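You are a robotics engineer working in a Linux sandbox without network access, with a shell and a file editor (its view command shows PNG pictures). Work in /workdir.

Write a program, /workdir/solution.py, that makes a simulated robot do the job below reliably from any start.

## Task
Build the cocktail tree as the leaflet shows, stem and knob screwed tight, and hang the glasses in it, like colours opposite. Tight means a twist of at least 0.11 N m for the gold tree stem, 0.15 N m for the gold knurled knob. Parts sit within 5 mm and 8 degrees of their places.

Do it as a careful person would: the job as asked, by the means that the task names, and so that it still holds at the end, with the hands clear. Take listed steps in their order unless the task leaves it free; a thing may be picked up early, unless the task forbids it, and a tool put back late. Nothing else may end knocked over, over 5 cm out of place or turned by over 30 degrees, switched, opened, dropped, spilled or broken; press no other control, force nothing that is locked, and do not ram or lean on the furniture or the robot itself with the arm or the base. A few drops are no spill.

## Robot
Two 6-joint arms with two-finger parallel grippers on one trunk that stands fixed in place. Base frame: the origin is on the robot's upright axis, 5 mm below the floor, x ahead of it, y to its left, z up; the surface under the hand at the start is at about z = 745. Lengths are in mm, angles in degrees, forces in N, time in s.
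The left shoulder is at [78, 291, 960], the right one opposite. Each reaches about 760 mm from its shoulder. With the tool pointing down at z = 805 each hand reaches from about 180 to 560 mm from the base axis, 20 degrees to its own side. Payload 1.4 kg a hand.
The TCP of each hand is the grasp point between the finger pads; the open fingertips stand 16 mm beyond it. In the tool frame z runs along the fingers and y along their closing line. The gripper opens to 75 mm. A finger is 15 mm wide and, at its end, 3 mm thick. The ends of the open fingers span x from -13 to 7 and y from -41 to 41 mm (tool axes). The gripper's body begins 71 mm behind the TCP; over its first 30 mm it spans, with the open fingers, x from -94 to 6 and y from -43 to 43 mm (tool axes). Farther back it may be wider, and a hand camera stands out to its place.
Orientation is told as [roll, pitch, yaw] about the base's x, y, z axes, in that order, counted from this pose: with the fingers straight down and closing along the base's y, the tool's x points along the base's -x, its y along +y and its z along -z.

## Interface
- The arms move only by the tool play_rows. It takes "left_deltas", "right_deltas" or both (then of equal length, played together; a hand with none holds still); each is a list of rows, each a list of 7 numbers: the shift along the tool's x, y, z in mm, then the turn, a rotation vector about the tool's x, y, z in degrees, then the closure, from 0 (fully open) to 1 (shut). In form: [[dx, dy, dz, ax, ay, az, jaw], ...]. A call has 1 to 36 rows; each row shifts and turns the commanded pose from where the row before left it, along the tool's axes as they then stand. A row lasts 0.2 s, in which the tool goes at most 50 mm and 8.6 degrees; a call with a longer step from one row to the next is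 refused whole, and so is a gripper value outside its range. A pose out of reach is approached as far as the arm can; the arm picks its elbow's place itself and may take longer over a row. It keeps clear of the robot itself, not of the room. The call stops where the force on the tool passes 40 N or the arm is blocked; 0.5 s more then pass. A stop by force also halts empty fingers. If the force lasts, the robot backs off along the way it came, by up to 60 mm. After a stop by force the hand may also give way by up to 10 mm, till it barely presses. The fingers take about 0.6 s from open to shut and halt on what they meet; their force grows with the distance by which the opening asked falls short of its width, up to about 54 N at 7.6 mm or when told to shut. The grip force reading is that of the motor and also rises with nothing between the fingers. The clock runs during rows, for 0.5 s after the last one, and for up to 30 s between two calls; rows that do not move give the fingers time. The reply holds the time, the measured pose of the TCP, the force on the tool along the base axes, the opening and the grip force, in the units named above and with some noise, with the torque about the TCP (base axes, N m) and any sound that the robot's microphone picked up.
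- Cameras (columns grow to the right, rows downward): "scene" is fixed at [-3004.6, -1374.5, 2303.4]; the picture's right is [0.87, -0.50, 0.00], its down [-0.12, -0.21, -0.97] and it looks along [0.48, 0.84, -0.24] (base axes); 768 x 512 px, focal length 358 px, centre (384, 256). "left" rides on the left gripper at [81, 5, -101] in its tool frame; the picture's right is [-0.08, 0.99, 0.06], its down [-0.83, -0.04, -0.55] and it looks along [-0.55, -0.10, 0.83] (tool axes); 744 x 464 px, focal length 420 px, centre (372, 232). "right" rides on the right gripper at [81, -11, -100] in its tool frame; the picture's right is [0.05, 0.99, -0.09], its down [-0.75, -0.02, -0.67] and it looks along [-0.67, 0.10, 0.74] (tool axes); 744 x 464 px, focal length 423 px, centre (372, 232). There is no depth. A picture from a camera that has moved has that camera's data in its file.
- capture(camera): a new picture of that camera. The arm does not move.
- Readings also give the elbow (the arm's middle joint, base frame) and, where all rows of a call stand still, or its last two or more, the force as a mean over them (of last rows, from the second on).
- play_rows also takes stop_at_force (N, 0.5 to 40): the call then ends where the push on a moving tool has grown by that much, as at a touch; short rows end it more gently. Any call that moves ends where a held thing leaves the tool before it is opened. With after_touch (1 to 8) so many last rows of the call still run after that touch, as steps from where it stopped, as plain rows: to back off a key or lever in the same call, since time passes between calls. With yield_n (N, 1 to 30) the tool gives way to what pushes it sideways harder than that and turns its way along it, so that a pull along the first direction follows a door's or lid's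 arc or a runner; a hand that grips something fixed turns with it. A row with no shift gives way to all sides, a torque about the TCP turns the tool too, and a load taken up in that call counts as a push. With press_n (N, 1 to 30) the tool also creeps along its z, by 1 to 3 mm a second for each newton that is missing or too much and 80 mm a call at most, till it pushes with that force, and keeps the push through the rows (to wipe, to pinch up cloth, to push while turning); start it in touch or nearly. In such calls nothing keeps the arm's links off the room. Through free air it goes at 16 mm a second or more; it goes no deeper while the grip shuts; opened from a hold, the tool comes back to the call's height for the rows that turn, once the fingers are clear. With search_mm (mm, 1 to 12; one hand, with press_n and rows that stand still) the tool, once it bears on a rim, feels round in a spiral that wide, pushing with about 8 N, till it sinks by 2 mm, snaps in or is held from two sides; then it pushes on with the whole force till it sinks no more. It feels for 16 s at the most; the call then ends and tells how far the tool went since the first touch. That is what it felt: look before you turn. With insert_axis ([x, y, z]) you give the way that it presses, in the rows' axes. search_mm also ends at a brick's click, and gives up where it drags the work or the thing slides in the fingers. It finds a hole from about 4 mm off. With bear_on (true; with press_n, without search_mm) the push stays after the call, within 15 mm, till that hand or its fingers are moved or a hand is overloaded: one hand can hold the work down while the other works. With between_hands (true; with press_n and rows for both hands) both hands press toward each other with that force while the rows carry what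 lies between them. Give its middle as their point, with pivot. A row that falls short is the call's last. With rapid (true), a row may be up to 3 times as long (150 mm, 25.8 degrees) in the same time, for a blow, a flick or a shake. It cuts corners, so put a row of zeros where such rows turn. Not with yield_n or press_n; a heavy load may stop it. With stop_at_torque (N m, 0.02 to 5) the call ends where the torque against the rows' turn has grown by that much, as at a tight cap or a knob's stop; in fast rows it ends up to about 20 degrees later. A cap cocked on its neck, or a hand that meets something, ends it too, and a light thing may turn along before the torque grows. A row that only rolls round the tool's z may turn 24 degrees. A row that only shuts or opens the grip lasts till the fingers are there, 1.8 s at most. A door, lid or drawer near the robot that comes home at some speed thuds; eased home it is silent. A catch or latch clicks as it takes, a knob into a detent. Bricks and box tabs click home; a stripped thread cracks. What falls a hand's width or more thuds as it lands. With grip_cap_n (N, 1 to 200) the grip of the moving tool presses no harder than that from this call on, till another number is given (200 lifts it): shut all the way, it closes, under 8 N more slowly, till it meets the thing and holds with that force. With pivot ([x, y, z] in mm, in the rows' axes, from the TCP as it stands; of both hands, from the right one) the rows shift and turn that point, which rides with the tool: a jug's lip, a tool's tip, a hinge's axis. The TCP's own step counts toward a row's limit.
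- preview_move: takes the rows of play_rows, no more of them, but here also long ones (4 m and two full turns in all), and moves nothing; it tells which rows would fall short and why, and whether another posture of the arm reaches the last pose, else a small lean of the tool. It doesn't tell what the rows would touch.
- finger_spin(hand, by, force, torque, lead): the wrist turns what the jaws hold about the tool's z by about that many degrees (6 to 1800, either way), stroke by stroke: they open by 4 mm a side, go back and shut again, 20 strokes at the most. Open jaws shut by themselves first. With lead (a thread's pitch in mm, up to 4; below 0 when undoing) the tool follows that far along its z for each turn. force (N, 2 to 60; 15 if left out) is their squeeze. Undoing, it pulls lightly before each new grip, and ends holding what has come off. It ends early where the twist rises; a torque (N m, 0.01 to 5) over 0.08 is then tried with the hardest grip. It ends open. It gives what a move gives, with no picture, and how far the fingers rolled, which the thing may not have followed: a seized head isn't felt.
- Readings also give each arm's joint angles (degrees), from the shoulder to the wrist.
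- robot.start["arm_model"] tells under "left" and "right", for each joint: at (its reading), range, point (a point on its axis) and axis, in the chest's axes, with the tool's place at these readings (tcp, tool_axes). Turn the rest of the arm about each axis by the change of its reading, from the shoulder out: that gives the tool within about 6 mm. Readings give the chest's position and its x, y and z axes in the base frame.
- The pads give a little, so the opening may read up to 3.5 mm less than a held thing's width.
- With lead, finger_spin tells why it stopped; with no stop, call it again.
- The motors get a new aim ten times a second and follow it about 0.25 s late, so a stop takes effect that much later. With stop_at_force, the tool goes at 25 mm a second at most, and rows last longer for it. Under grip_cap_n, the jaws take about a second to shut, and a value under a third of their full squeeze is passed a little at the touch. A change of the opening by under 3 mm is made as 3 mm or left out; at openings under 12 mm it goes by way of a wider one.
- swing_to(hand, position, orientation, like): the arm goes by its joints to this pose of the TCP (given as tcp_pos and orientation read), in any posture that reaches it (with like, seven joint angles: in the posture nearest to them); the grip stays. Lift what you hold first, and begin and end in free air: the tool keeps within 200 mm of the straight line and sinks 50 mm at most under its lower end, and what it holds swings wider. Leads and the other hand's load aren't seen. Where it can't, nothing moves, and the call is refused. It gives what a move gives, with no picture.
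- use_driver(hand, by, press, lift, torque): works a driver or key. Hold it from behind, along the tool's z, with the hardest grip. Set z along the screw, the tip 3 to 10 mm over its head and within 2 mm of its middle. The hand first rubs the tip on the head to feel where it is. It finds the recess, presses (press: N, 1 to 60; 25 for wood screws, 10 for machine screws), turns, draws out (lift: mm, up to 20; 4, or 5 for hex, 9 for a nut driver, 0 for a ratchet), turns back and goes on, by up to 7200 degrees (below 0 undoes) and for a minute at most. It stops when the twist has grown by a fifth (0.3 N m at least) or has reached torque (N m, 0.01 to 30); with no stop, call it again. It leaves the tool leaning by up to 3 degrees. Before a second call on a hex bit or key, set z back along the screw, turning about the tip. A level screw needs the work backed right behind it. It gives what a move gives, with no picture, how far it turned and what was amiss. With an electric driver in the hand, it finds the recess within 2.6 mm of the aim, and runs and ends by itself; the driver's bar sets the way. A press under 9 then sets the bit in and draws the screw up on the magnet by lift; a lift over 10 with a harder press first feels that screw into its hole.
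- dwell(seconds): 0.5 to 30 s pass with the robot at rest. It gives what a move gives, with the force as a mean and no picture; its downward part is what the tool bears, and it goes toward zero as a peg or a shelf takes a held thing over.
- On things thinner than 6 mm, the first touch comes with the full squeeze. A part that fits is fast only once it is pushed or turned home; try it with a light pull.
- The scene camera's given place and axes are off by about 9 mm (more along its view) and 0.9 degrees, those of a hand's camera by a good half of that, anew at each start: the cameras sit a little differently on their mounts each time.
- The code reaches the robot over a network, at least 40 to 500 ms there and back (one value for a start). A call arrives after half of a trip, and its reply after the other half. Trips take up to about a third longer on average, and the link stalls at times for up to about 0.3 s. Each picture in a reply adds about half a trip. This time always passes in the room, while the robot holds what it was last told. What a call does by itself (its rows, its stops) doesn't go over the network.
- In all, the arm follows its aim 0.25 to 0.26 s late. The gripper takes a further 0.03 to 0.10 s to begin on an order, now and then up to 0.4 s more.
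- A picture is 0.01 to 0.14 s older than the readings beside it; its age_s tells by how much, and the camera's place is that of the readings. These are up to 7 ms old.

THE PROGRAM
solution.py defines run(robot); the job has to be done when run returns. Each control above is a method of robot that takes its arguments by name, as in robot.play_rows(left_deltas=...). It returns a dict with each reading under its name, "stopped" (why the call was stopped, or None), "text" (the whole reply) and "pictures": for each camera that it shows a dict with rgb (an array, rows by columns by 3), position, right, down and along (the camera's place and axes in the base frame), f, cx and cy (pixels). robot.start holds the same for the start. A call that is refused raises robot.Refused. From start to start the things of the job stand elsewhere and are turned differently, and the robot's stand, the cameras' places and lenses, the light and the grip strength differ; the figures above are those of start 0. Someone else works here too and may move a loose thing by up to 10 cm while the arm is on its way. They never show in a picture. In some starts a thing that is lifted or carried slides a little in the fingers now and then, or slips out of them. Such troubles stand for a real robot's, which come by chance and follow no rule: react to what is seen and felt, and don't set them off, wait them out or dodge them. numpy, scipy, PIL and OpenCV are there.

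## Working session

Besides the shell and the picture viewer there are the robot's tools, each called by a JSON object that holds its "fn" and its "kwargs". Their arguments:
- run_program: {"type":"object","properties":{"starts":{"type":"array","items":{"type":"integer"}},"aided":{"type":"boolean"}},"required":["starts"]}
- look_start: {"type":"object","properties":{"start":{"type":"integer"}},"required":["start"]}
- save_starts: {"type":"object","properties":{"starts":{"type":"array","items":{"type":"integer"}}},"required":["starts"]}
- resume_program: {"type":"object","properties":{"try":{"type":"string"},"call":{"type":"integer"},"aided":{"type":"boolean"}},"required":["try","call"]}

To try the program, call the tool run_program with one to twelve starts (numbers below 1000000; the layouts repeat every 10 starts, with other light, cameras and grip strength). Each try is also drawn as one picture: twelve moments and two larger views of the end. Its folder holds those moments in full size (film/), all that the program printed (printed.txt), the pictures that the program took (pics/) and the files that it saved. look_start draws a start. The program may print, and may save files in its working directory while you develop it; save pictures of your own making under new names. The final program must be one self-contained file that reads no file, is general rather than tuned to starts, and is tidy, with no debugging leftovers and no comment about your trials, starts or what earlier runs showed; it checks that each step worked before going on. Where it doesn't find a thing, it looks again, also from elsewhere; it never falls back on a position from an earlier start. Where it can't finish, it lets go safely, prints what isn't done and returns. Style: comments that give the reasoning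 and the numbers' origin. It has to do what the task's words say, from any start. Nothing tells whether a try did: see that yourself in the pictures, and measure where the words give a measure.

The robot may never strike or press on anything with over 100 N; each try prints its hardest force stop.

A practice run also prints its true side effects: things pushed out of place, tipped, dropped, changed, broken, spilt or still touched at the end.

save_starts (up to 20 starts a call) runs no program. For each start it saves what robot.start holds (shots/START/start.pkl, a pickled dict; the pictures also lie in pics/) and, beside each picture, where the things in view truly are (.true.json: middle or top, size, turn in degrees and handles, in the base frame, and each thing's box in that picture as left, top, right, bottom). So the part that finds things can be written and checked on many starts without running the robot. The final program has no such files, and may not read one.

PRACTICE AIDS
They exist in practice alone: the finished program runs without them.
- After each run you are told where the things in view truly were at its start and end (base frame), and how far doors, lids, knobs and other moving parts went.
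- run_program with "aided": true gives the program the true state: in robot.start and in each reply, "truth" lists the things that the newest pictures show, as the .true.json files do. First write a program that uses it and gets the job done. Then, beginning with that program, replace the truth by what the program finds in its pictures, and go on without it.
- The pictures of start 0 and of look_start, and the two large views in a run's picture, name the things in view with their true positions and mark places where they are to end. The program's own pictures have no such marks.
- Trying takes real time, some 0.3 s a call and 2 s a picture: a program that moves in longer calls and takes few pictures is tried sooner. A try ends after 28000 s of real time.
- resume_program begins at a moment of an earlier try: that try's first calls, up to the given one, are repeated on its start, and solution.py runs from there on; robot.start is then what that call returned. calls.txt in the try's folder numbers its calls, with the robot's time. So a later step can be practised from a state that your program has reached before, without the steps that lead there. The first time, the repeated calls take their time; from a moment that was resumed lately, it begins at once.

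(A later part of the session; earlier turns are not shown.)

```bash
cd /workdir; wc -l src/*.py; cat src/j_build.py
```

```text
   104 src/a_base.py
   113 src/b_shape.py
    87 src/c_parts.py
   173 src/d_vision.py
   154 src/e_arm.py
   496 src/f_world.py
   264 src/g_motion.py
   380 src/h_plan.py
   265 src/i_handling.py
   558 src/j_build.py
  2594 total
# ======================================================================================================
# Building the tree
# ======================================================================================================

CROWN = Shape().add_turned([(130, 160), (130, 240)], GOLD).add_turned([(30, 0), (30, 160)], GOLD)  # a finished tree
SLOTS = [("stem", 0), ("hub", 0), ("knob", 0), *itertools.product(("branch", "glass"), range(4))]
DRAG = 110  # the stud creeps out of the fingertips under the pull, so they take it anew after this far
PATIENCE = 60  # steps for one slot; a failed one counts four times

# For each loose fit: how far above its seat the part meets its pin or hole, and how well it has to be aimed.
FITS = {"hub": (STEM_LENGTH - COLLAR_TOP, 1.0), "branch": (PEG_LENGTH, 0.6), "glass": (GLASS_SINKS, 1.5)}

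# A screwed part meets its stud `entry` above its seat and rests on the thread `thread` above it. It is pinched
# `head` above its base, where it is `width` wide. With `grip` (N) the pads slip at about 0.35 N m, well above
# the task's `tight`, and so guard the thread.
Screw = collections.namedtuple("Screw", "entry thread lead head width grip tight")
SCREWS = {STEM: Screw(11, 5, 1.25, 119, 36, 18, 0.11), KNOB: Screw(10, 5.5, 0.9, 28, 22.2, 200, 0.15)}
TWIST_MARGIN = 0.08  # N m; four times the scatter of a mean of three readings


class Builder(Handler):
    def __init__(self, robot):
        super().__init__(robot)
        self.tree, self.site, self.screwer, self.sought = {}, None, None, set()
        self.brought = set()  # the parts that have been laid within easy reach
        self.slack = collections.Counter()  # how often a screwed part was not felt to get tight
        self.lanes = []  # (part, arm, joints, points): what a hand and a part that is hard to get at need kept free

    @property
    def foot(self):
        return self.world.loose(FOOT)[0]

    # ---- the building site

    def fence_in(self):
        """Everything needed lies in the hull of the parts and the robot; the leaflet stands somewhere behind it."""
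        points = [apply(t.T, t.kind.skin) for t in self.world.loose()] + [box((0, 330), (-650, 650), [0])]
        edges = ConvexHull(np.vstack(points)[:, :2]).equations
        self.world.fence = edges[edges[:, 0] > 0.4] - [0, 0, 45]

    def choose_site(self):
        """A hand can point straight down at the knob only about 400 mm from its arm's base: the foot goes there."""
        world, start = self.world, self.foot.T[:3, 3]
        grid = box(range(290, 540, 10), range(-560, 561, 15), [world.height])
        way = grid - start
        cost = np.interp(norm(way, axis=1), (0, 14, 15, 1200), (0, 0.2, 2.5, 22))
        cost += np.clip(100 - world.table_margin(grid), 0, None) / 10
        cost[world.table_margin(grid) < 55] = np.inf
        for thing in world.loose():
            if thing.kind is not FOOT:
                offsets = (apply(thing.T, thing.kind.bulk[::15]) - start) * [1, 1, 0]
                along = np.clip(offsets @ way.T / (norm(way, axis=1) ** 2 + 1), 0, 1)
                gaps = np.where(along > 0, norm(offsets[:, None] - along[..., None] * way, axis=-1), np.inf).min(0) - 90
                # The rest has to stay where it is; parts can be moved aside.
                cost += 100 * (gaps < 8) + (gaps < 30) if thing.kind is REST else 2.0 * (gaps < 15)
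        costs = [cost + np.interp(norm((grid - arm.base)[:, :2], axis=1), (280, 350, 390, 420, 470, 480),
                                  (30, 0, 0, 2, 12, 1000)) for arm in self.arms]
        a, index = np.unravel_index(np.argmin(costs), (2, len(grid)))
        self.screwer, self.site = self.arms[a], grid[index]
        world.reserved = [(self.site, 150)] + [(at, 105) for at in np.linspace(start, self.site, 8)]

    def in_the_way(self):
        """The parts that lie in the foot's path or, once it has arrived, that the growing tree would cut off."""
        world, start = self.world, self.foot.T[:3, 3]
        way = (self.site - start) * [1, 1, 0]
        for thing in sorted(world.loose(*PARTS), key=world.remoteness):
            offsets = (apply(thing.T, thing.kind.skin) - start) * [1, 1, 0]
            along = np.clip(offsets @ way / (way @ way + 1), 0, 1)
            if norm(way) > 15 and (norm(offsets - np.outer(along, way), axis=1)[along > 0] < 102).any():
                yield thing
            elif norm(way) <= 15 and thing.kind is not STEM and not self.in_reach(thing, thing.T):
                yield thing

    def best_grasp(self, thing, T, crowned):
        """(cost, arm, tool) for the thing at T if no other loose part were there, but perhaps the finished tree."""
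        best = (np.inf,)
        for arm in self.arms:
            obstacles = Obstacles(self.world, arm, self.world.loose(*PARTS) + [thing], other_arm=False)
            obstacles.bodies += [(CROWN, pose(p=self.site), 5)] * crowned
            grasps, costs = taking(obstacles, thing.kind, squared_up(thing.kind, T))
            tool = squared_up(thing.kind, T) @ grasps.tools[np.unravel_index(costs.argmin(), costs.shape)]
            best = min(best, (costs.min(), arm, tool), key=lambda entry: entry[0])
        return best

    def in_reach(self, thing, T):
        return self.best_grasp(thing, T, True)[0] < 4

    def lane_gap(self, lane, thing, T):
        _, arm, joints, points = lane
        alone = Obstacles(self.world, arm, other_arm=False, slack=100)
        alone.bodies = [(thing.kind.shape, T, 0)]
        return min(*alone.of_postures(joints, 60), *alone.of_spheres(points, 0))

    def relay(self):
        """The place where the arms would best pass each other a part by way of the table, if no others lay about."""
        grid = box(range(220, 700, 20), range(-300, 301, 20), [self.world.height])
        room = room_around(self.world, grid, self.world.loose(*PARTS))
        far = np.max([norm((grid - arm.base)[:, :2], axis=1) for arm in self.arms], axis=0)
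        return grid[np.argmax(np.minimum(room, 60) - abs(far - 480) / 4)]

    def set_aside(self, thing, lanes=()):
        def suits(T):
            return all(self.lane_gap(lane, thing, T) > 14 for lane in lanes) and self.in_reach(thing, T)

        def places():
            stops = table_stops(self.world, thing)
            for stop in stops:  # a part that is left the wrong way up will have to be moved once more
                stop.cost, stop.suits = 0.9 * MOVE_COST * (stop.rest[2, 2] < 0.9), suits
                stop.cost += np.interp(norm(apply(stop.rest, thing.kind.shape.middle) - relay), (90, 160), (9, 0))
            return [stop for stop in stops if norm(apply(stop.rest, thing.kind.shape.middle) - origin) > 40]

        origin, relay = thing.middle, self.relay()
        arm, stop, tool = self.fetch(thing, places, self.arms, "")
        self.put_down(arm, stop, tool)

    def make_way(self, thing, asking=()):
        """Helps a part for which no chain of picks and puts is found."""
        if thing.parent in self.arms:
            return self.lay_down(thing.parent)
        believed = thing.T
        self.look_anew(thing)
        if thing.misses or norm(step_between(believed, thing.T)) > 5:
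            return None
        cost, *grasp = self.best_grasp(thing, thing.T, False)
        if np.isinf(cost):
            return self.draw_nearer(thing, asking)
        arm, tool = grasp
        if self.unblock(thing, arm, tool, np.zeros(3), asking):
            return None
        relay = self.relay()
        for other in sorted(self.world.loose(*PARTS), key=lambda t: norm(t.middle - relay)):
            if thing in self.brought and other not in (thing, *asking) and norm(other.middle - relay) < 150:
                return self.set_aside(other)
        self.brought.add(thing)
        self.pick(arm, thing, GRASPS[thing.kind].cost[:, None])  # it can be taken, but not left in a known pose
        return self.lay_down(arm)

    def unblock(self, thing, arm, tool, way, asking):
        """Moves a part that is in the way of the hand or the thing as both go along `way`. Tells whether one was."""
        shifts = np.linspace(0, way, 4)
        joints = arm.joints_for(poses(np.eye(3), shifts) @ tool)
        self.lanes.append((thing, arm, joints, apply(thing.T, thing.kind.skin) + shifts[:, None]))
        for other in self.world.loose(*PARTS):
            if other not in (thing, *asking) and self.lane_gap(self.lanes[-1], other, other.T) < 8:
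                try:
                    self.set_aside(other, [lane for lane in self.lanes[-3:] if lane[0] is thing])
                except NoWay:
                    self.make_way(other, (thing, *asking))
                return True
        return False

    def draw_nearer(self, wanted, asking):
        """Pushes a part toward the robot: with the fingertips if they reach it, else with a branch. Of several that
        lie too far away, the easiest goes first and so makes room for the others."""
        world, options = self.world, []
        far = [t for t in world.loose(*PARTS) if np.isinf(self.best_grasp(t, t.T, False)[0])]
        near = [t for t in world.loose(*PARTS) if t not in far]
        rakes = [None] + [RAKE] * any(t.kind is BRANCH for t in near)
        for thing, arm, rake in itertools.product([wanted] if asking else far, self.arms, rakes):
            for leave_out in (near, []):
                push = plan_push(world, arm, thing, rake, leave_out)
                if not push:
                    break
                options.append((push.cost + 5 * (rake is not None) + 2.5 * bool(leave_out), thing, push, rake, leave_out))
        for _, thing, push, rake, leave_out in sorted(options, key=lambda option: option[0]):
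            if not leave_out:
                return self.push(push.arm, thing) if rake is None else self.rake_in(push.arm, thing)
            if self.unblock(thing, push.arm, push.tool, push.way, asking):
                return None
        raise Trouble(f"the {wanted.kind.name} is out of reach")

    def rake_in(self, arm, thing):
        """Takes a branch by its peg end, and pushes with its ring until the fingers would do for the thing."""
        def bother(branch):
            obstacles = Obstacles(self.world, arm, [branch], other_arm=False)
            costs = grasp_costs(obstacles, GRASPS[BRANCH], branch.T).min(1) + MOVE_COST * (GRASPS[BRANCH].role != "rake")
            return min(costs.min(), 2 * MOVE_COST) + self.world.remoteness(branch) / 300

        ahead = Stop(pose(BRANCH.rests[0][0], arm.base + [480, 0, -50]))
        self.fetch(min(set(self.world.loose(BRANCH)) - {thing}, key=bother), lambda: [ahead], [arm], "rake")
        before = np.inf
        while 740 < self.world.remoteness(thing) < before - 12:
            before = self.world.remoteness(thing)
            self.push(arm, thing)
            if np.isfinite(self.best_grasp(thing, thing.T, False)[0]):
                break

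    def draw_foot(self):
        """Slides the foot, which is too heavy to lift, to the site by its stud."""
        world, foot, grasps = self.world, self.foot, GRASPS[FOOT]
        best = (np.inf,)
        for arm, share in itertools.product(self.arms, (1, 0.6, 0.3)):
            end = shifted(foot.T, share * (self.site - foot.T[:3, 3]) * [1, 1, 0])
            obstacles = Obstacles(world, arm, [foot], other_arm=False)
            onward = grasp_costs(obstacles, grasps, end) + grasps.cost[:, None] + 20 * (1 - share)
            total = (onward + grasp_costs(obstacles, grasps, foot.T)).min()
            best = min(best, (total, arm, onward, end), key=lambda entry: entry[0])
        if np.isinf(best[0]):
            raise Trouble("the foot's stud is out of reach")
        _, arm, onward, end = best
        self.approach(arm, foot, onward)
        self.shut(arm, 7)  # under 8 N the fingers close slowly, and do not strike the unyielding stud
        self.shut(arm, grasps.force)
        begin = arm.T
        way = end[:3, 3] - foot.T[:3, 3]
        goal = begin[:3, 3] + way + 6 * unit(way)  # under this pull the hand is read some 6 mm ahead of where it is
        # The joints are so soft that the aim runs 50 mm or more ahead before the foot follows.
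        for _ in range(12 + int(norm(way) / 8)):
            drawn, left = (arm.T - begin)[:3, 3] * [1, 1, 0], goal - arm.T[:3, 3]
            if left @ unit(way) < 3 or norm(drawn) > DRAG or norm(step_between(arm.read, arm.aim)[:3]) > 130:
                break
            step = unit(left * [1, 1, 0]) * np.clip(norm(left), 8, 24) + Z * (left[2] - 0.5)
            if self.play(arm, [shifted(arm.aim, step * k / 4) for k in (1, 2, 3, 4)])["stopped"] or arm.opening < 3:
                break
        world.shove(foot, drawn, 3 if arm.opening > 3 else 20)
        self.relax(arm)
        self.withdraw(arm, grasps.width[0])
        self.look(arm)

    # ---- fitting parts

    def seat(self, slot):
        """The thing that carries a slot of the tree, and the slot's pose on it."""
        name, k = slot
        if name == "stem":
            return self.foot, pose(p=Z * BOSS_TOP)
        stem = self.tree["stem", 0]
        if name == "hub":  # with a corner toward the arm, no branch points straight at it or away from it
            outward = (stem.T[:3, 3] - self.screwer.base) * [1, 1, 0]
            return stem, pose(frame(Z, stem.T[:3, :3].T @ outward) @ rot(45 * Z), Z * COLLAR_TOP)
        if name == "knob":
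            return stem, pose(p=Z * (COLLAR_TOP + HUB_HEIGHT))
        if name == "branch":
            return self.tree["hub", 0], pose(rot(90 * k * Z)) @ pose(p=(SOCKET_RADIUS, 0, HUB_HEIGHT))
        return self.tree["branch", k], pose(p=RING_MIDDLE - Z * GLASS_SINKS)

    def place_of(self, slot):
        parent, local = self.seat(slot)
        return parent.T @ local

    def height_over(self, thing, slot):
        return (inv(self.place_of(slot)) @ thing.T)[2, 3]

    def jostle(self, by):
        """Allows for the tree having slid or turned a little under a touch."""
        self.world.shove(self.foot, np.zeros(3), by)
        if ("hub", 0) in self.tree:
            self.world.loosen(self.tree["hub", 0], spread(0, (0, 0, 2 * by)))

    def is_at(self, thing, slot, height=3.5):
        """Whether a thing stands in a slot, or at most `height` above it. The task allows 5 mm and 8 degrees."""
        off = inv(self.place_of(slot)) @ thing.T
        turn = norm(rotvec(off)) if thing.kind is BRANCH else angle_between(off[:3, 2], Z)
        return norm([*off[:2, 3], off[2, 3] - np.clip(off[2, 3], 0, height - 3.5)]) < 3.5 and turn < 6

    def steer(self, arm, T, within):
        """Brings the load to T. Small turns are left alone, since each one upsets the position again."""
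        for _ in range(9):
            load = arm.held.T
< truncated lines 272-274 >
...:3, 3] - arm.base) * [1, 1, 0]), Z)  # lean outward to reach it
            step[3:] *= norm(step[3:]) > 1.2
            if norm(step[:2]) < within and abs(step[2]) < 1.5 and not step[3:].any():
                break
            step[:3] *= 0.8 if norm(step[:3]) < 3 else 1
            self.move(arm, nudged(load, step) @ inv(arm.held.local), 6)

    def insert(self, arm, slot, tool, entry, seated, within):
        """Lowers the load onto its seat. It meets its pin or hole `entry` above that, and can sink to `seated`."""
        thing, (parent, _) = arm.held, self.seat(slot)
        self.go(arm, self.hover(arm, tool, up=entry + 12))
        marks = apply(thing.T, thing.kind.skin[thing.kind.skin[:, 2] < 30])
        marks = np.vstack([marks, apply(self.place_of(slot), circle(len(marks)) * 20)])
        expected = self.place_of(slot)
        watcher = self.inspect(marks, (200, 240, 290, 350, 430), (20, 27, 35, 45), [thing, parent])
        for attempt in range(8):
            # If the aim was true and it still does not go in, the pictures are a little off: try all round.
            aside = rot(137 * attempt * Z) @ X * 0.4 * attempt * (attempt > 1)
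            for _ in range(3):
                self.check_hold(arm, watcher)
                lost = parent.misses > (0 if self.foot.misses else 1)
                if lost or norm((self.place_of(slot) - expected)[:3, 3]) > 20:
                    raise Trouble("the tree is not where it was")
                T = shifted(self.place_of(slot), aside + Z * (entry + 3.5))
                far = norm((T - thing.T)[:2, 3]) > 2 + 2 * within
                self.steer(arm, T, 2 * within if far else within)
                if not far:
                    break
            above = arm.aim
            if self.press_home(arm, slot, entry, seated):
                self.check_hold(arm, watcher)  # before it is let go
                if norm(apply(inv(self.place_of(slot)), thing.T[:3, 3]) - Z * seated) < 4:
                    return watcher
            self.freely(arm, [nudged(arm.aim, step_between(arm.aim, above) * (k + 1) / 5) for k in range(5)])
            if thing.misses > 4:  # it no longer sits in the fingers as it is believed to
                break
        self.lay_down(arm)  # to be taken afresh
        raise Trouble(f"the {thing.kind.name} does not go onto its seat")

    def press_home(self, arm, slot, entry, seated):
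        """Aims below the seat; the arm then presses with about 0.4 N for each mm that it cannot go."""
        def sink(by):
            count = int(by / 3) + 1
            self.freely(arm, [shifted(arm.aim, -Z * by * (k + 1) / count) for k in range(count)])
            return self.height_over(arm.held, slot)

        height = sink(self.height_over(arm.held, slot) - max(seated - 6, entry - 12))
        self.jostle(0.6)
        entered = max(entry - 3.5, (entry + seated) / 2)
        for radius in (4, 7):  # it stands on the rim; the joints' friction leaves a mm or two of such a circle
            if height > entered:
                self.freely(arm, [shifted(arm.aim, out * radius) for out in circle(10)] + [arm.aim])
                height = self.height_over(arm.held, slot)
        if height > entered:
            return False
        for push in range(4):
            if height < seated + 1.2 and (push or entry - seated < 9):
                return True
            if push:  # rocking frees a part that has wedged
                at = inv(arm.T) @ arm.held.T
                self.freely(arm, [arm.aim @ at @ pose(rot(2.5 * axis)) @ inv(at) for axis in circle(4)] + [arm.aim])
            height = sink(7 if push else min(height - seated + 6, 24))
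        return height < seated + 2

    def enter(self, slot, thing, lift=0.0):
        """From now on counts the thing as a part of the tree."""
        parent, local = self.seat(slot)
        if thing.parent in self.arms:
            thing.parent.held = None
        elif thing.kind is HUB:
            local = pose(inv(parent.T) @ thing.T, local[:3, 3])
        self.world.attach(thing, parent, shifted(local, Z * lift), spread(2, (3, 3, 6)))
        self.tree[slot] = thing

    def disown(self, slot):
        """Takes what is in a slot for a loose part again."""
        thing = self.tree.pop(slot)
        thing.seated = False
        self.world.attach(thing, self.world.table, inv(self.world.table.T) @ thing.T, spread(3, 4))

    def verify(self, slot, since):
        """Makes sure, by two sightings after the first `since`, that a part sits in its slot."""
        world, thing, (_, local) = self.world, self.tree[slot], self.seat(slot)
        for _ in range(4):
            fine = self.is_at(thing, slot)
            if len(thing.seen_from) >= since + 2 + (not fine):
                break
            self.look_anew(thing, elevations=(28, 38, 20, 50))
        if len(thing.seen_from) > since and fine:
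            return world.pin(thing, local[:3, 3], {STEM: 0.1, HUB: 0.3, KNOB: 0.3}.get(thing.kind, 1.5))
        self.disown(slot)
        if len(thing.seen_from) == since:
            self.lost_at = thing.middle
            world.forget(thing)
        raise Trouble(f"the {thing.kind.name} does not sit in its place")

    def fit(self, slot, thing, entry, within):
        """Puts the hub, a branch or a glass into its slot."""
        if thing.parent not in self.arms and self.is_at(thing, slot):
            self.enter(slot, thing)
            return self.verify(slot, len(thing.seen_from))
        arm, _, tool = self.fetch(thing, lambda: [Stop(self.place_of(slot))], self.arms, "seat")
        watcher = self.insert(arm, slot, tool, entry, 0, within)
        since = len(thing.seen_from)
        self.enter(slot, thing)
        self.relax(arm)
        self.withdraw(arm, arm.opening)
        for looker in filter(None, (arm, watcher)):
            self.look(looker)
        return self.verify(slot, since)

    # ---- screwing

    def over_axis(self, arm, T, rolls):
        """Tool poses that pinch T's origin from above at the rolls, leaning outward no more than the reach asks."""
        outward = unit((T[:3, 3] - arm.base) * [1, 1, 0])
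        leans = np.array([rot(lean * np.cross(outward, Z)) for lean in np.arange(0, 14, 0.5)])
        R = leans @ np.array([rot(roll * Z) @ frame(-Z, -outward) for roll in rolls])[:, None]
        R = swing(Z, self.foot.T[:3, 2]) @ R
        tools = poses(R, T[:3, 3] - R @ SPIN_PINCH)
        fine = np.isfinite(reach_cost(arm.joints_for(tools)))
        if not fine.any(1).all():
            raise Trouble("the tree is too far away for screwing")
        return tools[np.arange(len(tools)), fine.argmax(1)]

    def roll_of(self, arm):
        inward = unit((arm.base - arm.T[:3, 3]) * [1, 1, 0])
        return np.arctan2(np.cross(inward, arm.T[:3, 0])[2], inward @ arm.T[:3, 0]) / DEG

    def stroke(self, arm, T, to, step, **options):
        roll = self.roll_of(arm)
        rolls = np.linspace(roll, to, 2 + int(abs(to - roll) / step))
        return self.play(arm, list(Posture(arm, arm.joints_for(self.over_axis(arm, T, rolls))).tool), **options)

    def screw(self, slot, thing, screw):
        """Sets the stem or the knob on its thread, unless it stands there already, and screws it tight."""
        arm = self.screwer

        def pinch(lift):
            return self.place_of(slot) @ pose(p=Z * (screw.head + lift))

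        if thing.parent not in self.arms and self.is_at(thing, slot, screw.thread + 2):
            arm.jaw = 1 - opening_for(screw.width + 10) / 75
            self.go(arm, self.hover(arm, self.over_axis(arm, pinch(3), [85])[0], back=BACK_OFF))
            self.look(arm)
            self.move(arm, self.over_axis(arm, pinch(3), [85])[0], 8, within=2)
        else:
            self.fetch(thing, lambda: [Stop(self.place_of(slot))], [arm], "spin")
            tool = self.aligned(arm, self.over_axis(arm, pinch(0), [85])[0], self.place_of(slot))
            arm.adrift = True  # the strokes need the commanded pose exactly
            self.insert(arm, slot, tool, screw.entry, screw.thread, 0.8)
            lift = apply(inv(pinch(0)) @ arm.T, SPIN_PINCH)[2]
            self.stroke(arm, pinch(lift - 3), -90, 7)  # the first half turn, with a light push, makes the thread catch
        self.enter(slot, thing, screw.thread)
        try:
            tight = self.tighten(arm, pinch, screw)
            thing.local, since, arm.adrift = self.seat(slot)[1], len(thing.seen_from), True
            self.withdraw(arm, screw.width)
        except Trouble:
            self.disown(slot)
            raise
        self.jostle(4)
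        self.look(arm)
        self.verify(slot, since)
        self.slack[thing.kind] = 0 if tight else self.slack[thing.kind] + 1
        if 0 < self.slack[thing.kind] < 3:
            self.disown(slot)
            raise Trouble(f"the {thing.kind.name} was not felt to get tight")

    def tighten(self, arm, pinch, screw):
        """Turns a screw by half a turn for each grip; returns whether it got tight."""
        idle, grip, lag = [], screw.grip, np.zeros(3)
        for stroke in range(1, int(2 * screw.thread / screw.lead) + 9):
            axis = pinch(max(0.0, screw.thread - stroke * screw.lead / 2) + 1)
            self.open(arm, opening_for(screw.width + 10))
            for _ in range(3):
                self.stroke(arm, shifted(axis, lag), 90, 15, rapid=True)
                miss = axis[:3, 3] - apply(arm.T, SPIN_PINCH)
                lag += 0.5 * miss * (norm(miss) < 10)
                if norm(miss) < 3:
                    break
            else:
                return False
            self.shut(arm, grip)
            if arm.opening < screw.width - 8:
                return False
            twist = self.run_down(arm, shifted(axis, lag), idle, screw.tight + TWIST_MARGIN)
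            if twist:
                self.relax(arm)
                grip *= 1.5  # if it is not tight yet, the fingers have slipped
            if twist > screw.tight + TWIST_MARGIN:
                return True
        return False

    def run_down(self, arm, axis, idle, enough):
        """One stroke. Returns the lasting twist, beyond the usual one in `idle`, that ended it; else 0."""
        roll, raised = 90, []
        while roll > -88 and len(raised) < 15 and not (len(raised) > 2 and np.mean(raised[-3:]) > enough):
            roll = max(roll - (2 if raised else 20), -90)
            self.stroke(arm, axis, roll, 7.5)
            excess = arm.twist - np.median(idle or [arm.twist])
            if excess > (0.05 if raised else 0.1):  # single readings scatter by 0.03 N m
                raised.append(excess)
            else:
                raised = []
                idle.append(arm.twist)
        return np.mean(raised[-3:]) if len(raised) > 2 else 0

    # ---- the job

    def due(self, free):
        """The next of the free slots in the leaflet's order, and the kinds that may go there."""
        name = free[0][0]
        if name not in ("branch", "glass"):
            return free[0], [kind for kind in KINDS if kind.name == name]
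        # The far side comes first, while nothing is in the way.
        slot = max((s for s in free if s[0] == name),
                   key=lambda s: min(norm(self.place_of(s)[:3, 3] - arm.base) for arm in self.arms))
        if name == "branch":
            return slot, [BRANCH]
        hung = [((k - slot[1]) % 2 == 0, thing.kind) for (name, k), thing in self.tree.items() if name == "glass"]
        return slot, [kind for kind in GLASSES if all(opposite == (other is kind) for opposite, other in hung)]

    def find(self, kinds, in_hand):
        """Searches for whatever has newly gone missing, and in any case for the foot and a part of the kinds."""
        world = self.world

        def at_hand():
            return world.loose(FOOT) and (in_hand or world.loose(*kinds))

        if not at_hand() or set(world.lacking()) - self.sought:
            self.survey(set(KINDS) - self.sought | {FOOT, *kinds}, self.lost_at)
            self.fence_in()
        self.lost_at, self.sought = None, {REST, *world.lacking()}
        if not at_hand():
            raise Trouble(f"the {kinds[0].name if world.loose(FOOT) else 'foot'} is nowhere to be seen")

    def next_step(self, free):
        """Does whatever is due next."""
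        world, (slot, kinds) = self.world, self.due(free)
        held = next((arm.held for arm in self.arms if arm.held), None)
        if held and held.kind not in kinds:
            return self.set_aside(held)
        self.find(kinds, held)
        if slot[0] == "stem":
            self.choose_site()
            for thing in self.in_the_way():
                return self.set_aside(held or thing)
            if norm((self.site - self.foot.T[:3, 3])[:2]) > 15:
                return self.set_aside(held) if held else self.draw_foot()
        self.site = self.foot.T[:3, 3]
        world.reserved = [(self.site, 150)]
        thing = held or min(world.loose(*kinds), key=lambda t: world.remoteness(t) * (not self.is_at(t, slot)))
        if thing.kind in SCREWS:
            return self.screw(slot, thing, SCREWS[thing.kind])
        return self.fit(slot, thing, *FITS[slot[0]])

    def build(self):
        """Works until the tree is done, or until too many steps in a row have not added to it."""
        steps = []
        while len(self.tree) < len(SLOTS) and steps.count(len(self.tree)) < PATIENCE:
            steps.append(len(self.tree))
            try:
                try:
                    self.next_step([slot for slot in SLOTS if slot not in self.tree])
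                except NoWay as trouble:
                    self.make_way(trouble.thing)
            except Trouble as trouble:
                self.setback(trouble)
                steps += [len(self.tree)] * 3

    def setback(self, trouble):
        print(f"Setback: {trouble}.")
        self.call("dwell", seconds=2)  # time for emptied fingers to shut and for a fallen thing to come to rest
        slipped = [self.lost_load(arm) for arm in self.arms]
        if self.attempted is not None and not any(slipped):
            self.world.unlucky.append(self.attempted)

    def finish(self):
        """Lays down whatever is still held, takes the hands clear and tells what is not done."""
        for arm, _ in itertools.product(self.arms, range(3)):
            try:
                if arm.held:
                    self.lay_down(arm)
                self.park(arm)
            except Trouble as trouble:
                self.setback(trouble)
        left = collections.Counter(name for name, k in SLOTS if (name, k) not in self.tree)
        faults = [f"the {kind.name} was not felt to get tight" for kind, count in self.slack.items() if count]
        faults += [f"{count} x {name} not in the tree" for name, count in left.items()]
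        print("Not done: " + "; ".join(faults) + "." if faults else "The tree is built and the glasses hang in it.")


def run(robot):
    builder = Builder(robot)
    builder.build()
    builder.finish()
```

```bash
cd /workdir; cat src/i_handling.py
```

```text
# ======================================================================================================
# Looking, picking and putting down
# ======================================================================================================

PARKED = np.array([-15, -25, 100, 65, 90, 0.0])  # the hand high over its own side


class Handler(Rig):
    def __init__(self, robot):
        super().__init__(robot)
        self.attempted, self.lost_at = None, None

    def park(self, arm, away_from=(0, 0, 0)):
        """Takes the hand out of the way, and farther outward if the other one has to work close by."""
        joints = PARKED - [45 * (norm(Posture(arm, PARKED).tool[:3, 3] - away_from) < 230), 0, 0, 0, 0, 0]
        off = arm.joints(arm.read) - joints
        if not (off[0] < 5 and norm(off[1:]) < 8):
            self.travel(arm, joints)
            self.anchor(arm)

    def go(self, arm, T):
        """Travels to the true pose T, with the other arm out of the way."""
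        self.park(self.other(arm), T[:3, 3])
        self.travel(arm, arm.joints_for(T))

    def viewpoint(self, arm, marks, distances, elevations, subjects, shunned):
        """The best (cost, joints) from which the arm's camera sees the marks, away from the shunned eye points."""
        # The clear part of the picture lies between its top edge, 29 degrees from its middle, and the fingertips.
        slant = (angle_between(arm.camera.local[:3, 2], Z) - 29 + 36) / 2
        sight, tools, costs = rot(-slant * Y) @ Z, [], []
        for azimuth, (i, distance), (k, elevation) in itertools.product(
                range(-170, 180, 10), enumerate(distances), enumerate(elevations)):
            R = rot(azimuth * Z) @ rot((elevation + slant - 90) * Y) @ DOWN
            tools.append(pose(R, marks.mean(0) - R @ (distance * sight + arm.camera.local[:3, 3])))
            costs.append(0.7 * (i + k))
        joints, eyes = arm.joints_for(np.array(tools)), carried(np.array(tools), arm.camera.local[None, :3, 3])[:, 0]
        costs += 2 * reach_cost(joints) + np.nan_to_num(norm((joints - arm.joints(arm.read)) * LEVER, axis=1)) / 900
        for eye in shunned:
            costs += 4 * np.clip(1 - norm(eyes - eye, axis=1) / 150, 0, 1)
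        obstacles, best = Obstacles(self.world, arm, other_arm=self.other(arm).held is not None), (np.inf, None)
        screens = [(shape, inv(T)) for shape, T, _ in obstacles.bodies if all(norm(T - t.T) > 0 for t in subjects)]
        order = np.argsort(costs)[:np.isfinite(costs).sum()]
        for batch in np.array_split(order, len(order) // 30 + 1):
            batch = batch[costs[batch] < best[0]]
            for index in batch[obstacles.of_postures(joints[batch], 75) > TRAVEL_MARGIN + 2] if len(batch) else ():
                hidden = np.any([shape.entry(apply(T, eyes[index]), apply(T, marks)) < 1 for shape, T in screens], axis=0)
                best = min(best, (costs[index] + 8 * hidden.mean(), joints[index]), key=lambda entry: entry[0])
        return best

    def inspect(self, marks, distances=(260, 330, 420), elevations=(62, 50, 74, 38, 28), subjects=(), shunned=()):
        """Takes a picture of some points with the empty hand that is best placed for it; returns that arm."""
        choices = [(*self.viewpoint(arm, np.atleast_2d(marks), distances, elevations, subjects, shunned), arm)
                   for arm in self.arms if not arm.held]
        cost, joints, arm = min(choices, key=lambda entry: entry[0])
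        if np.isinf(cost):
            return None
        if not self.other(arm).held:
            self.park(self.other(arm), Posture(arm, joints).tool[:3, 3])
        arm.jaw = 0.0  # what matters then shows between the fingers
        self.travel(arm, joints)
        self.look(arm)
        return arm

    def look_anew(self, thing, **view):
        self.inspect(apply(thing.T, thing.kind.skin), subjects=[thing], shunned=thing.tried_from[-4:], **view)

    def survey(self, kinds, near):
        """Looks over the table, from ever new places, until all things of the kinds are found."""
        world = self.world
        places = [(x, side * y) for x, y in ((360, 260), (330, 40), (380, 520), (560, 330), (560, 80), (220, 130),
                                             (560, 600), (720, 180), (720, 450), (230, 420), (330, 720))
                  for side in (1, -1)]
        if near is not None:
            places = [near[:2], near[:2] - [70, 0]] + sorted(places, key=lambda place: norm(place - near[:2]))
        checked = []
        for place in places:
            for _ in range(4):
                unsure = [t for t in world.things if t.kind in world.lacking() and t.parent is world.table
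                          and (not t.confirmed or t.misses) and checked.count(t) < 3]
                if unsure and world.pictures > 5:
                    checked.append(min(unsure, key=lambda t: norm(t.middle[:2])))
                    self.look_anew(checked[-1])
            if not set(kinds) & set(world.lacking()) and world.pictures > 5:
                break
            self.inspect(np.array([*place, world.height]), distances=(360, 300, 440))

    def hover(self, arm, T, up=0.0, back=0.0):
        """T raised or backed off as asked. Where the arm has no room for that, it leans outward or goes less far."""
        outward = np.cross(unit((T[:3, 3] - arm.base) * [1, 1, 0]), Z)
        options = np.array([nudged(backed_off(T, share * back), np.r_[share * up * Z, lean * outward])
                            for share, lean in itertools.product((1, 0.8, 0.6, 0.4), (0, 3, 6, 10))])
        joints = arm.joints_for(options)
        fine = np.isfinite(reach_cost(joints))
        if not fine.any():
            raise Trouble(f"the {arm.name} arm has no room to approach")
        gaps = Obstacles(self.world, arm, other_arm=False).of_postures(joints[fine])
        return options[fine][np.argmax(gaps > min(0, gaps.max() - 3))]

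    def approach(self, arm, thing, onward):
        """Sets the open fingers round a thing in the best of the ways with a finite onward cost; returns that way."""
        for _ in range(3):
            thing.local = squared_up(thing.kind, thing.local)
            obstacles = Obstacles(self.world, arm, [thing], other_arm=False)
            grasps, costs = taking(obstacles, thing.kind, thing.T, np.isfinite(onward).any(1))
            costs = costs + onward
            way, symmetry = np.unravel_index(costs.argmin(), costs.shape)
            if np.isinf(costs[way, symmetry]):
                raise Trouble(f"the {thing.kind.name} cannot be taken as planned")
            planned = self.attempted = thing.T @ grasps.tools[way, symmetry]
            arm.jaw = 1 - max(opening_for(grasps.width[way]), 45) / 75
            self.go(arm, self.hover(arm, planned, back=BACK_OFF + 12))
            self.look(arm)  # someone may have moved it meanwhile
            if thing.seen_in != self.world.pictures:
                self.freely(arm, self.line(arm, self.hover(arm, arm.T, up=25, back=40), 25))
                self.look(arm)
            if thing.seen_in != self.world.pictures:
                thing.misses, self.lost_at = max(1, thing.misses), thing.middle
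                raise Trouble(f"the {thing.kind.name} is not where it was")
            tool = thing.T @ grasps.tools[way, symmetry]
            if norm(step_between(planned, tool)) < 9:
                arm.jaw = 1 - opening_for(grasps.width[way]) / 75
                self.move(arm, self.hover(arm, tool, back=22), within=2.5)
                self.move(arm, tool, 8, within=1.3)
                return way
        raise Trouble(f"the {thing.kind.name} does not stay put")

    def pick(self, arm, thing, onward):
        grasps = GRASPS[thing.kind]
        thing.way = self.approach(arm, thing, onward)
        width, local = grasps.width[thing.way], inv(arm.T) @ thing.T
        self.shut(arm, grasps.force)
        if not width - 5 < arm.opening < width + 5:  # the pads give by up to 3.5 mm
            self.withdraw(arm, width)
            raise Trouble(f"the fingers did not close properly on the {thing.kind.name}")
        # The closing fingers centre the thing and turn it square to them; the rest of its pose stays as it was.
        meant = min((inv(tool) for tool in grasps.tools[thing.way]), key=lambda T: norm(step_between(T, local)))
        off = local @ inv(meant)
        local = pose(rot(rotvec(off) * Y), off[:3, 3] * [1, 0, 1]) @ meant
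        arm.held = thing
        self.world.attach(thing, arm, local, about_pads(local, (1.5, 0.6, 1.5), (1.5, 4, 1.5)))
        self.move(arm, self.hover(arm, arm.T, up=LIFT), 8)
        self.check_hold(arm)

    def lost_load(self, arm):
        """Whether the fingers have shut on nothing where a thing was; it then has to be found again."""
        thing = arm.held
        if thing is None or arm.opening > GRASPS[thing.kind].width[thing.way] / 2 - 2:
            return False
        arm.held, self.lost_at = None, arm.T[:3, 3]
        self.world.forget(thing)
        return True

    def check_hold(self, arm, watcher=None):
        """Makes sure that the hand still has its load, and sees how it sits."""
        thing = arm.held
        if self.lost_load(arm):
            raise Trouble(f"the {thing.kind.name} slipped out of the fingers")
        self.world.loosen(thing, about_pads(thing.local, (0.5, 0.15, 0.5), (0.3, 1.2, 0.3)))
        self.look(arm)
        if watcher:
            self.look(watcher)

    def tool_for(self, arm, T):
        """The best tool pose that has the load at T, or None."""
        grasps = GRASPS[arm.held.kind].with_actual(arm.held, others=False)
        costs = grasp_costs(Obstacles(self.world, arm, other_arm=False, slack=2), grasps, T)[0]
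        return T @ grasps.tools[0, costs.argmin()] if np.isfinite(costs.min()) else None

    @staticmethod
    def aligned(arm, tool, T):
        """The tool pose near the given one that has the load, as it now sits in the hand, at T."""
        load = tool @ arm.held.local
        if arm.held.kind.shape.is_round:
            T = pose(swing(load[:3, 2], T[:3, 2]) @ load[:3, :3], T[:3, 3])
        else:
            T = min(T @ GRASPS[arm.held.kind].symmetries, key=lambda option: norm(step_between(option, load)[3:]))
        return T @ inv(arm.held.local)

    def withdraw(self, arm, width):
        self.open(arm, opening_for(max(width, arm.opening)))
        self.move(arm, self.hover(arm, arm.T, back=BACK_OFF), 12)

    def put_down(self, arm, stop, tool):
        world, thing = self.world, arm.held
        release, rest = (inv(world.table.T) @ T for T in (stop.release, stop.rest))
        self.go(arm, self.hover(arm, tool, up=LIFT))
        self.check_hold(arm)
        if room_around(world, apply(stop.rest, thing.kind.skin), [thing]).min() < 6:
            raise Trouble(f"the place for the {thing.kind.name} is no longer free")
        tool = self.aligned(arm, tool, world.table.T @ release)
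        self.move(arm, shifted(tool, 6 * Z), 10, within=2)
        self.move(arm, shifted(tool, -4 * Z), 3)  # the soft joints take up what is too much
        if norm(step_between(release, rest)[3:]) > 45:
            self.ease_over(arm, step_between(release, rest)[3:])
        arm.held = None
        world.attach(thing, world.table, rest, spread((6, 6, 1), (2, 2, 8)))
        self.withdraw(arm, arm.opening)
        self.look(arm)

    def ease_over(self, arm, turn):
        """Follows a load that stands on end as it tips by `turn`. Held lightly, it swivels between the pads."""
        points = apply(arm.held.T, arm.held.kind.shape.points)
        edge, pads = points[points[:, 2].argmin()], arm.T @ pose(p=11 * Z)
        upright = rotvec(swing(pads[:3, 2], -Z))  # the hand rises as its fingertips sink
        self.shut(arm, 8)
        for share in np.linspace(0, 1, 6)[1:]:
            at = edge + rot(share * turn) @ (pads[:3, 3] - edge) - 3 * Z
            self.move(arm, pose(rot(0.7 * share * upright) @ pads[:3, :3], at) @ pose(p=-11 * Z), 6)

    def fetch(self, thing, goals, arms, role):
        """Gets a thing into a hand that can bring it to one of the goals. Returns the arm, the goal and the tool pose."""
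        for _ in range(6):
            stops = goals()
            leg = plan_leg(self.world, thing, stops, arms, role)
            if leg is None:
                raise NoWay(thing)
            if not leg.arm.held:
                self.pick(leg.arm, thing, leg.onward)
            tool = self.attempted = self.tool_for(leg.arm, leg.stop.release)
            if tool is not None:
                if leg.stop in stops:
                    return leg.arm, leg.stop, tool
                self.put_down(leg.arm, leg.stop, tool)
        raise Trouble(f"the {thing.kind.name} would not come right in the hand")

    def lay_down(self, arm):
        """Puts the load on a free place within easy reach as it hangs in the fingers, and lets it settle as it will."""
        world, thing = self.world, arm.held
        grid = box(range(220, 640, 30), range(-720, 721, 30), [world.height])
        room = np.minimum(room_around(world, grid, [thing]), thing.kind.shape.radius + 30)
        cost = norm(grid - thing.middle, axis=1) + 2 * abs(norm((grid - arm.base)[:, :2], axis=1) - 420) - 10 * room
        for spot, yaw in itertools.product(grid[np.argsort(cost)[:80]], (0, 45, -45, 90, -90)):
            R = rot(yaw * Z) @ thing.T[:3, :3]
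            stop = Stop(pose(R, spot - [*(R @ thing.kind.shape.middle)[:2], (thing.kind.shape.points @ R[2]).min()]))
            tool = self.attempted = self.tool_for(arm, stop.release)
            if tool is not None:
                return self.put_down(arm, stop, tool)
        raise Trouble(f"there is no place to put the {thing.kind.name} down")

    def push(self, arm, thing):
        """Pushes a thing nearer with the fingertips or the branch that they hold."""
        for above in (False, True):  # the push is planned once more when the hand is above the thing
            if arm.held:
                self.check_hold(arm)
            elif above:
                self.look(arm)
            push = plan_push(self.world, arm, thing, arm.held.local if arm.held else None)
            if thing.misses or not push:
                raise Trouble(f"the {thing.kind.name} cannot be pushed as planned")
            tall = apply(thing.T, thing.kind.skin)[:, 2].max() - self.world.height
            arm.jaw, self.attempted = 1.0 if arm.held else 0.98 if above else 0.4, push.tool
            self.go(arm, self.hover(arm, push.tool, up=tall + (8 if above else 22)))
        self.move(arm, shifted(push.tool, (tall + 4 if thing.kind in GLASSES else 14) * Z), 8, within=2)
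        self.move(arm, push.tool, 4, within=3)
        self.freely(arm, [shifted(arm.aim, push.way * k / 19 - 2 * Z) for k in range(20)])  # bearing on with 1 or 2 N
        self.relax(arm)
        before = self.world.remoteness(thing)
        self.world.shove(thing, (arm.T[:3, 3] - push.tool[:3, 3]) * [0.8, 0.8, 0], 15)
        self.move(arm, shifted(arm.T, 3 * Z - 14 * unit(push.way)), 5)  # out from under a glass's bowl
        self.move(arm, self.hover(arm, arm.T, up=70), 10)
        self.look(arm)
        if thing.misses:
            self.look_anew(thing)
        if self.world.remoteness(thing) > before - 4:
            self.world.unlucky.append(push.tool)
```

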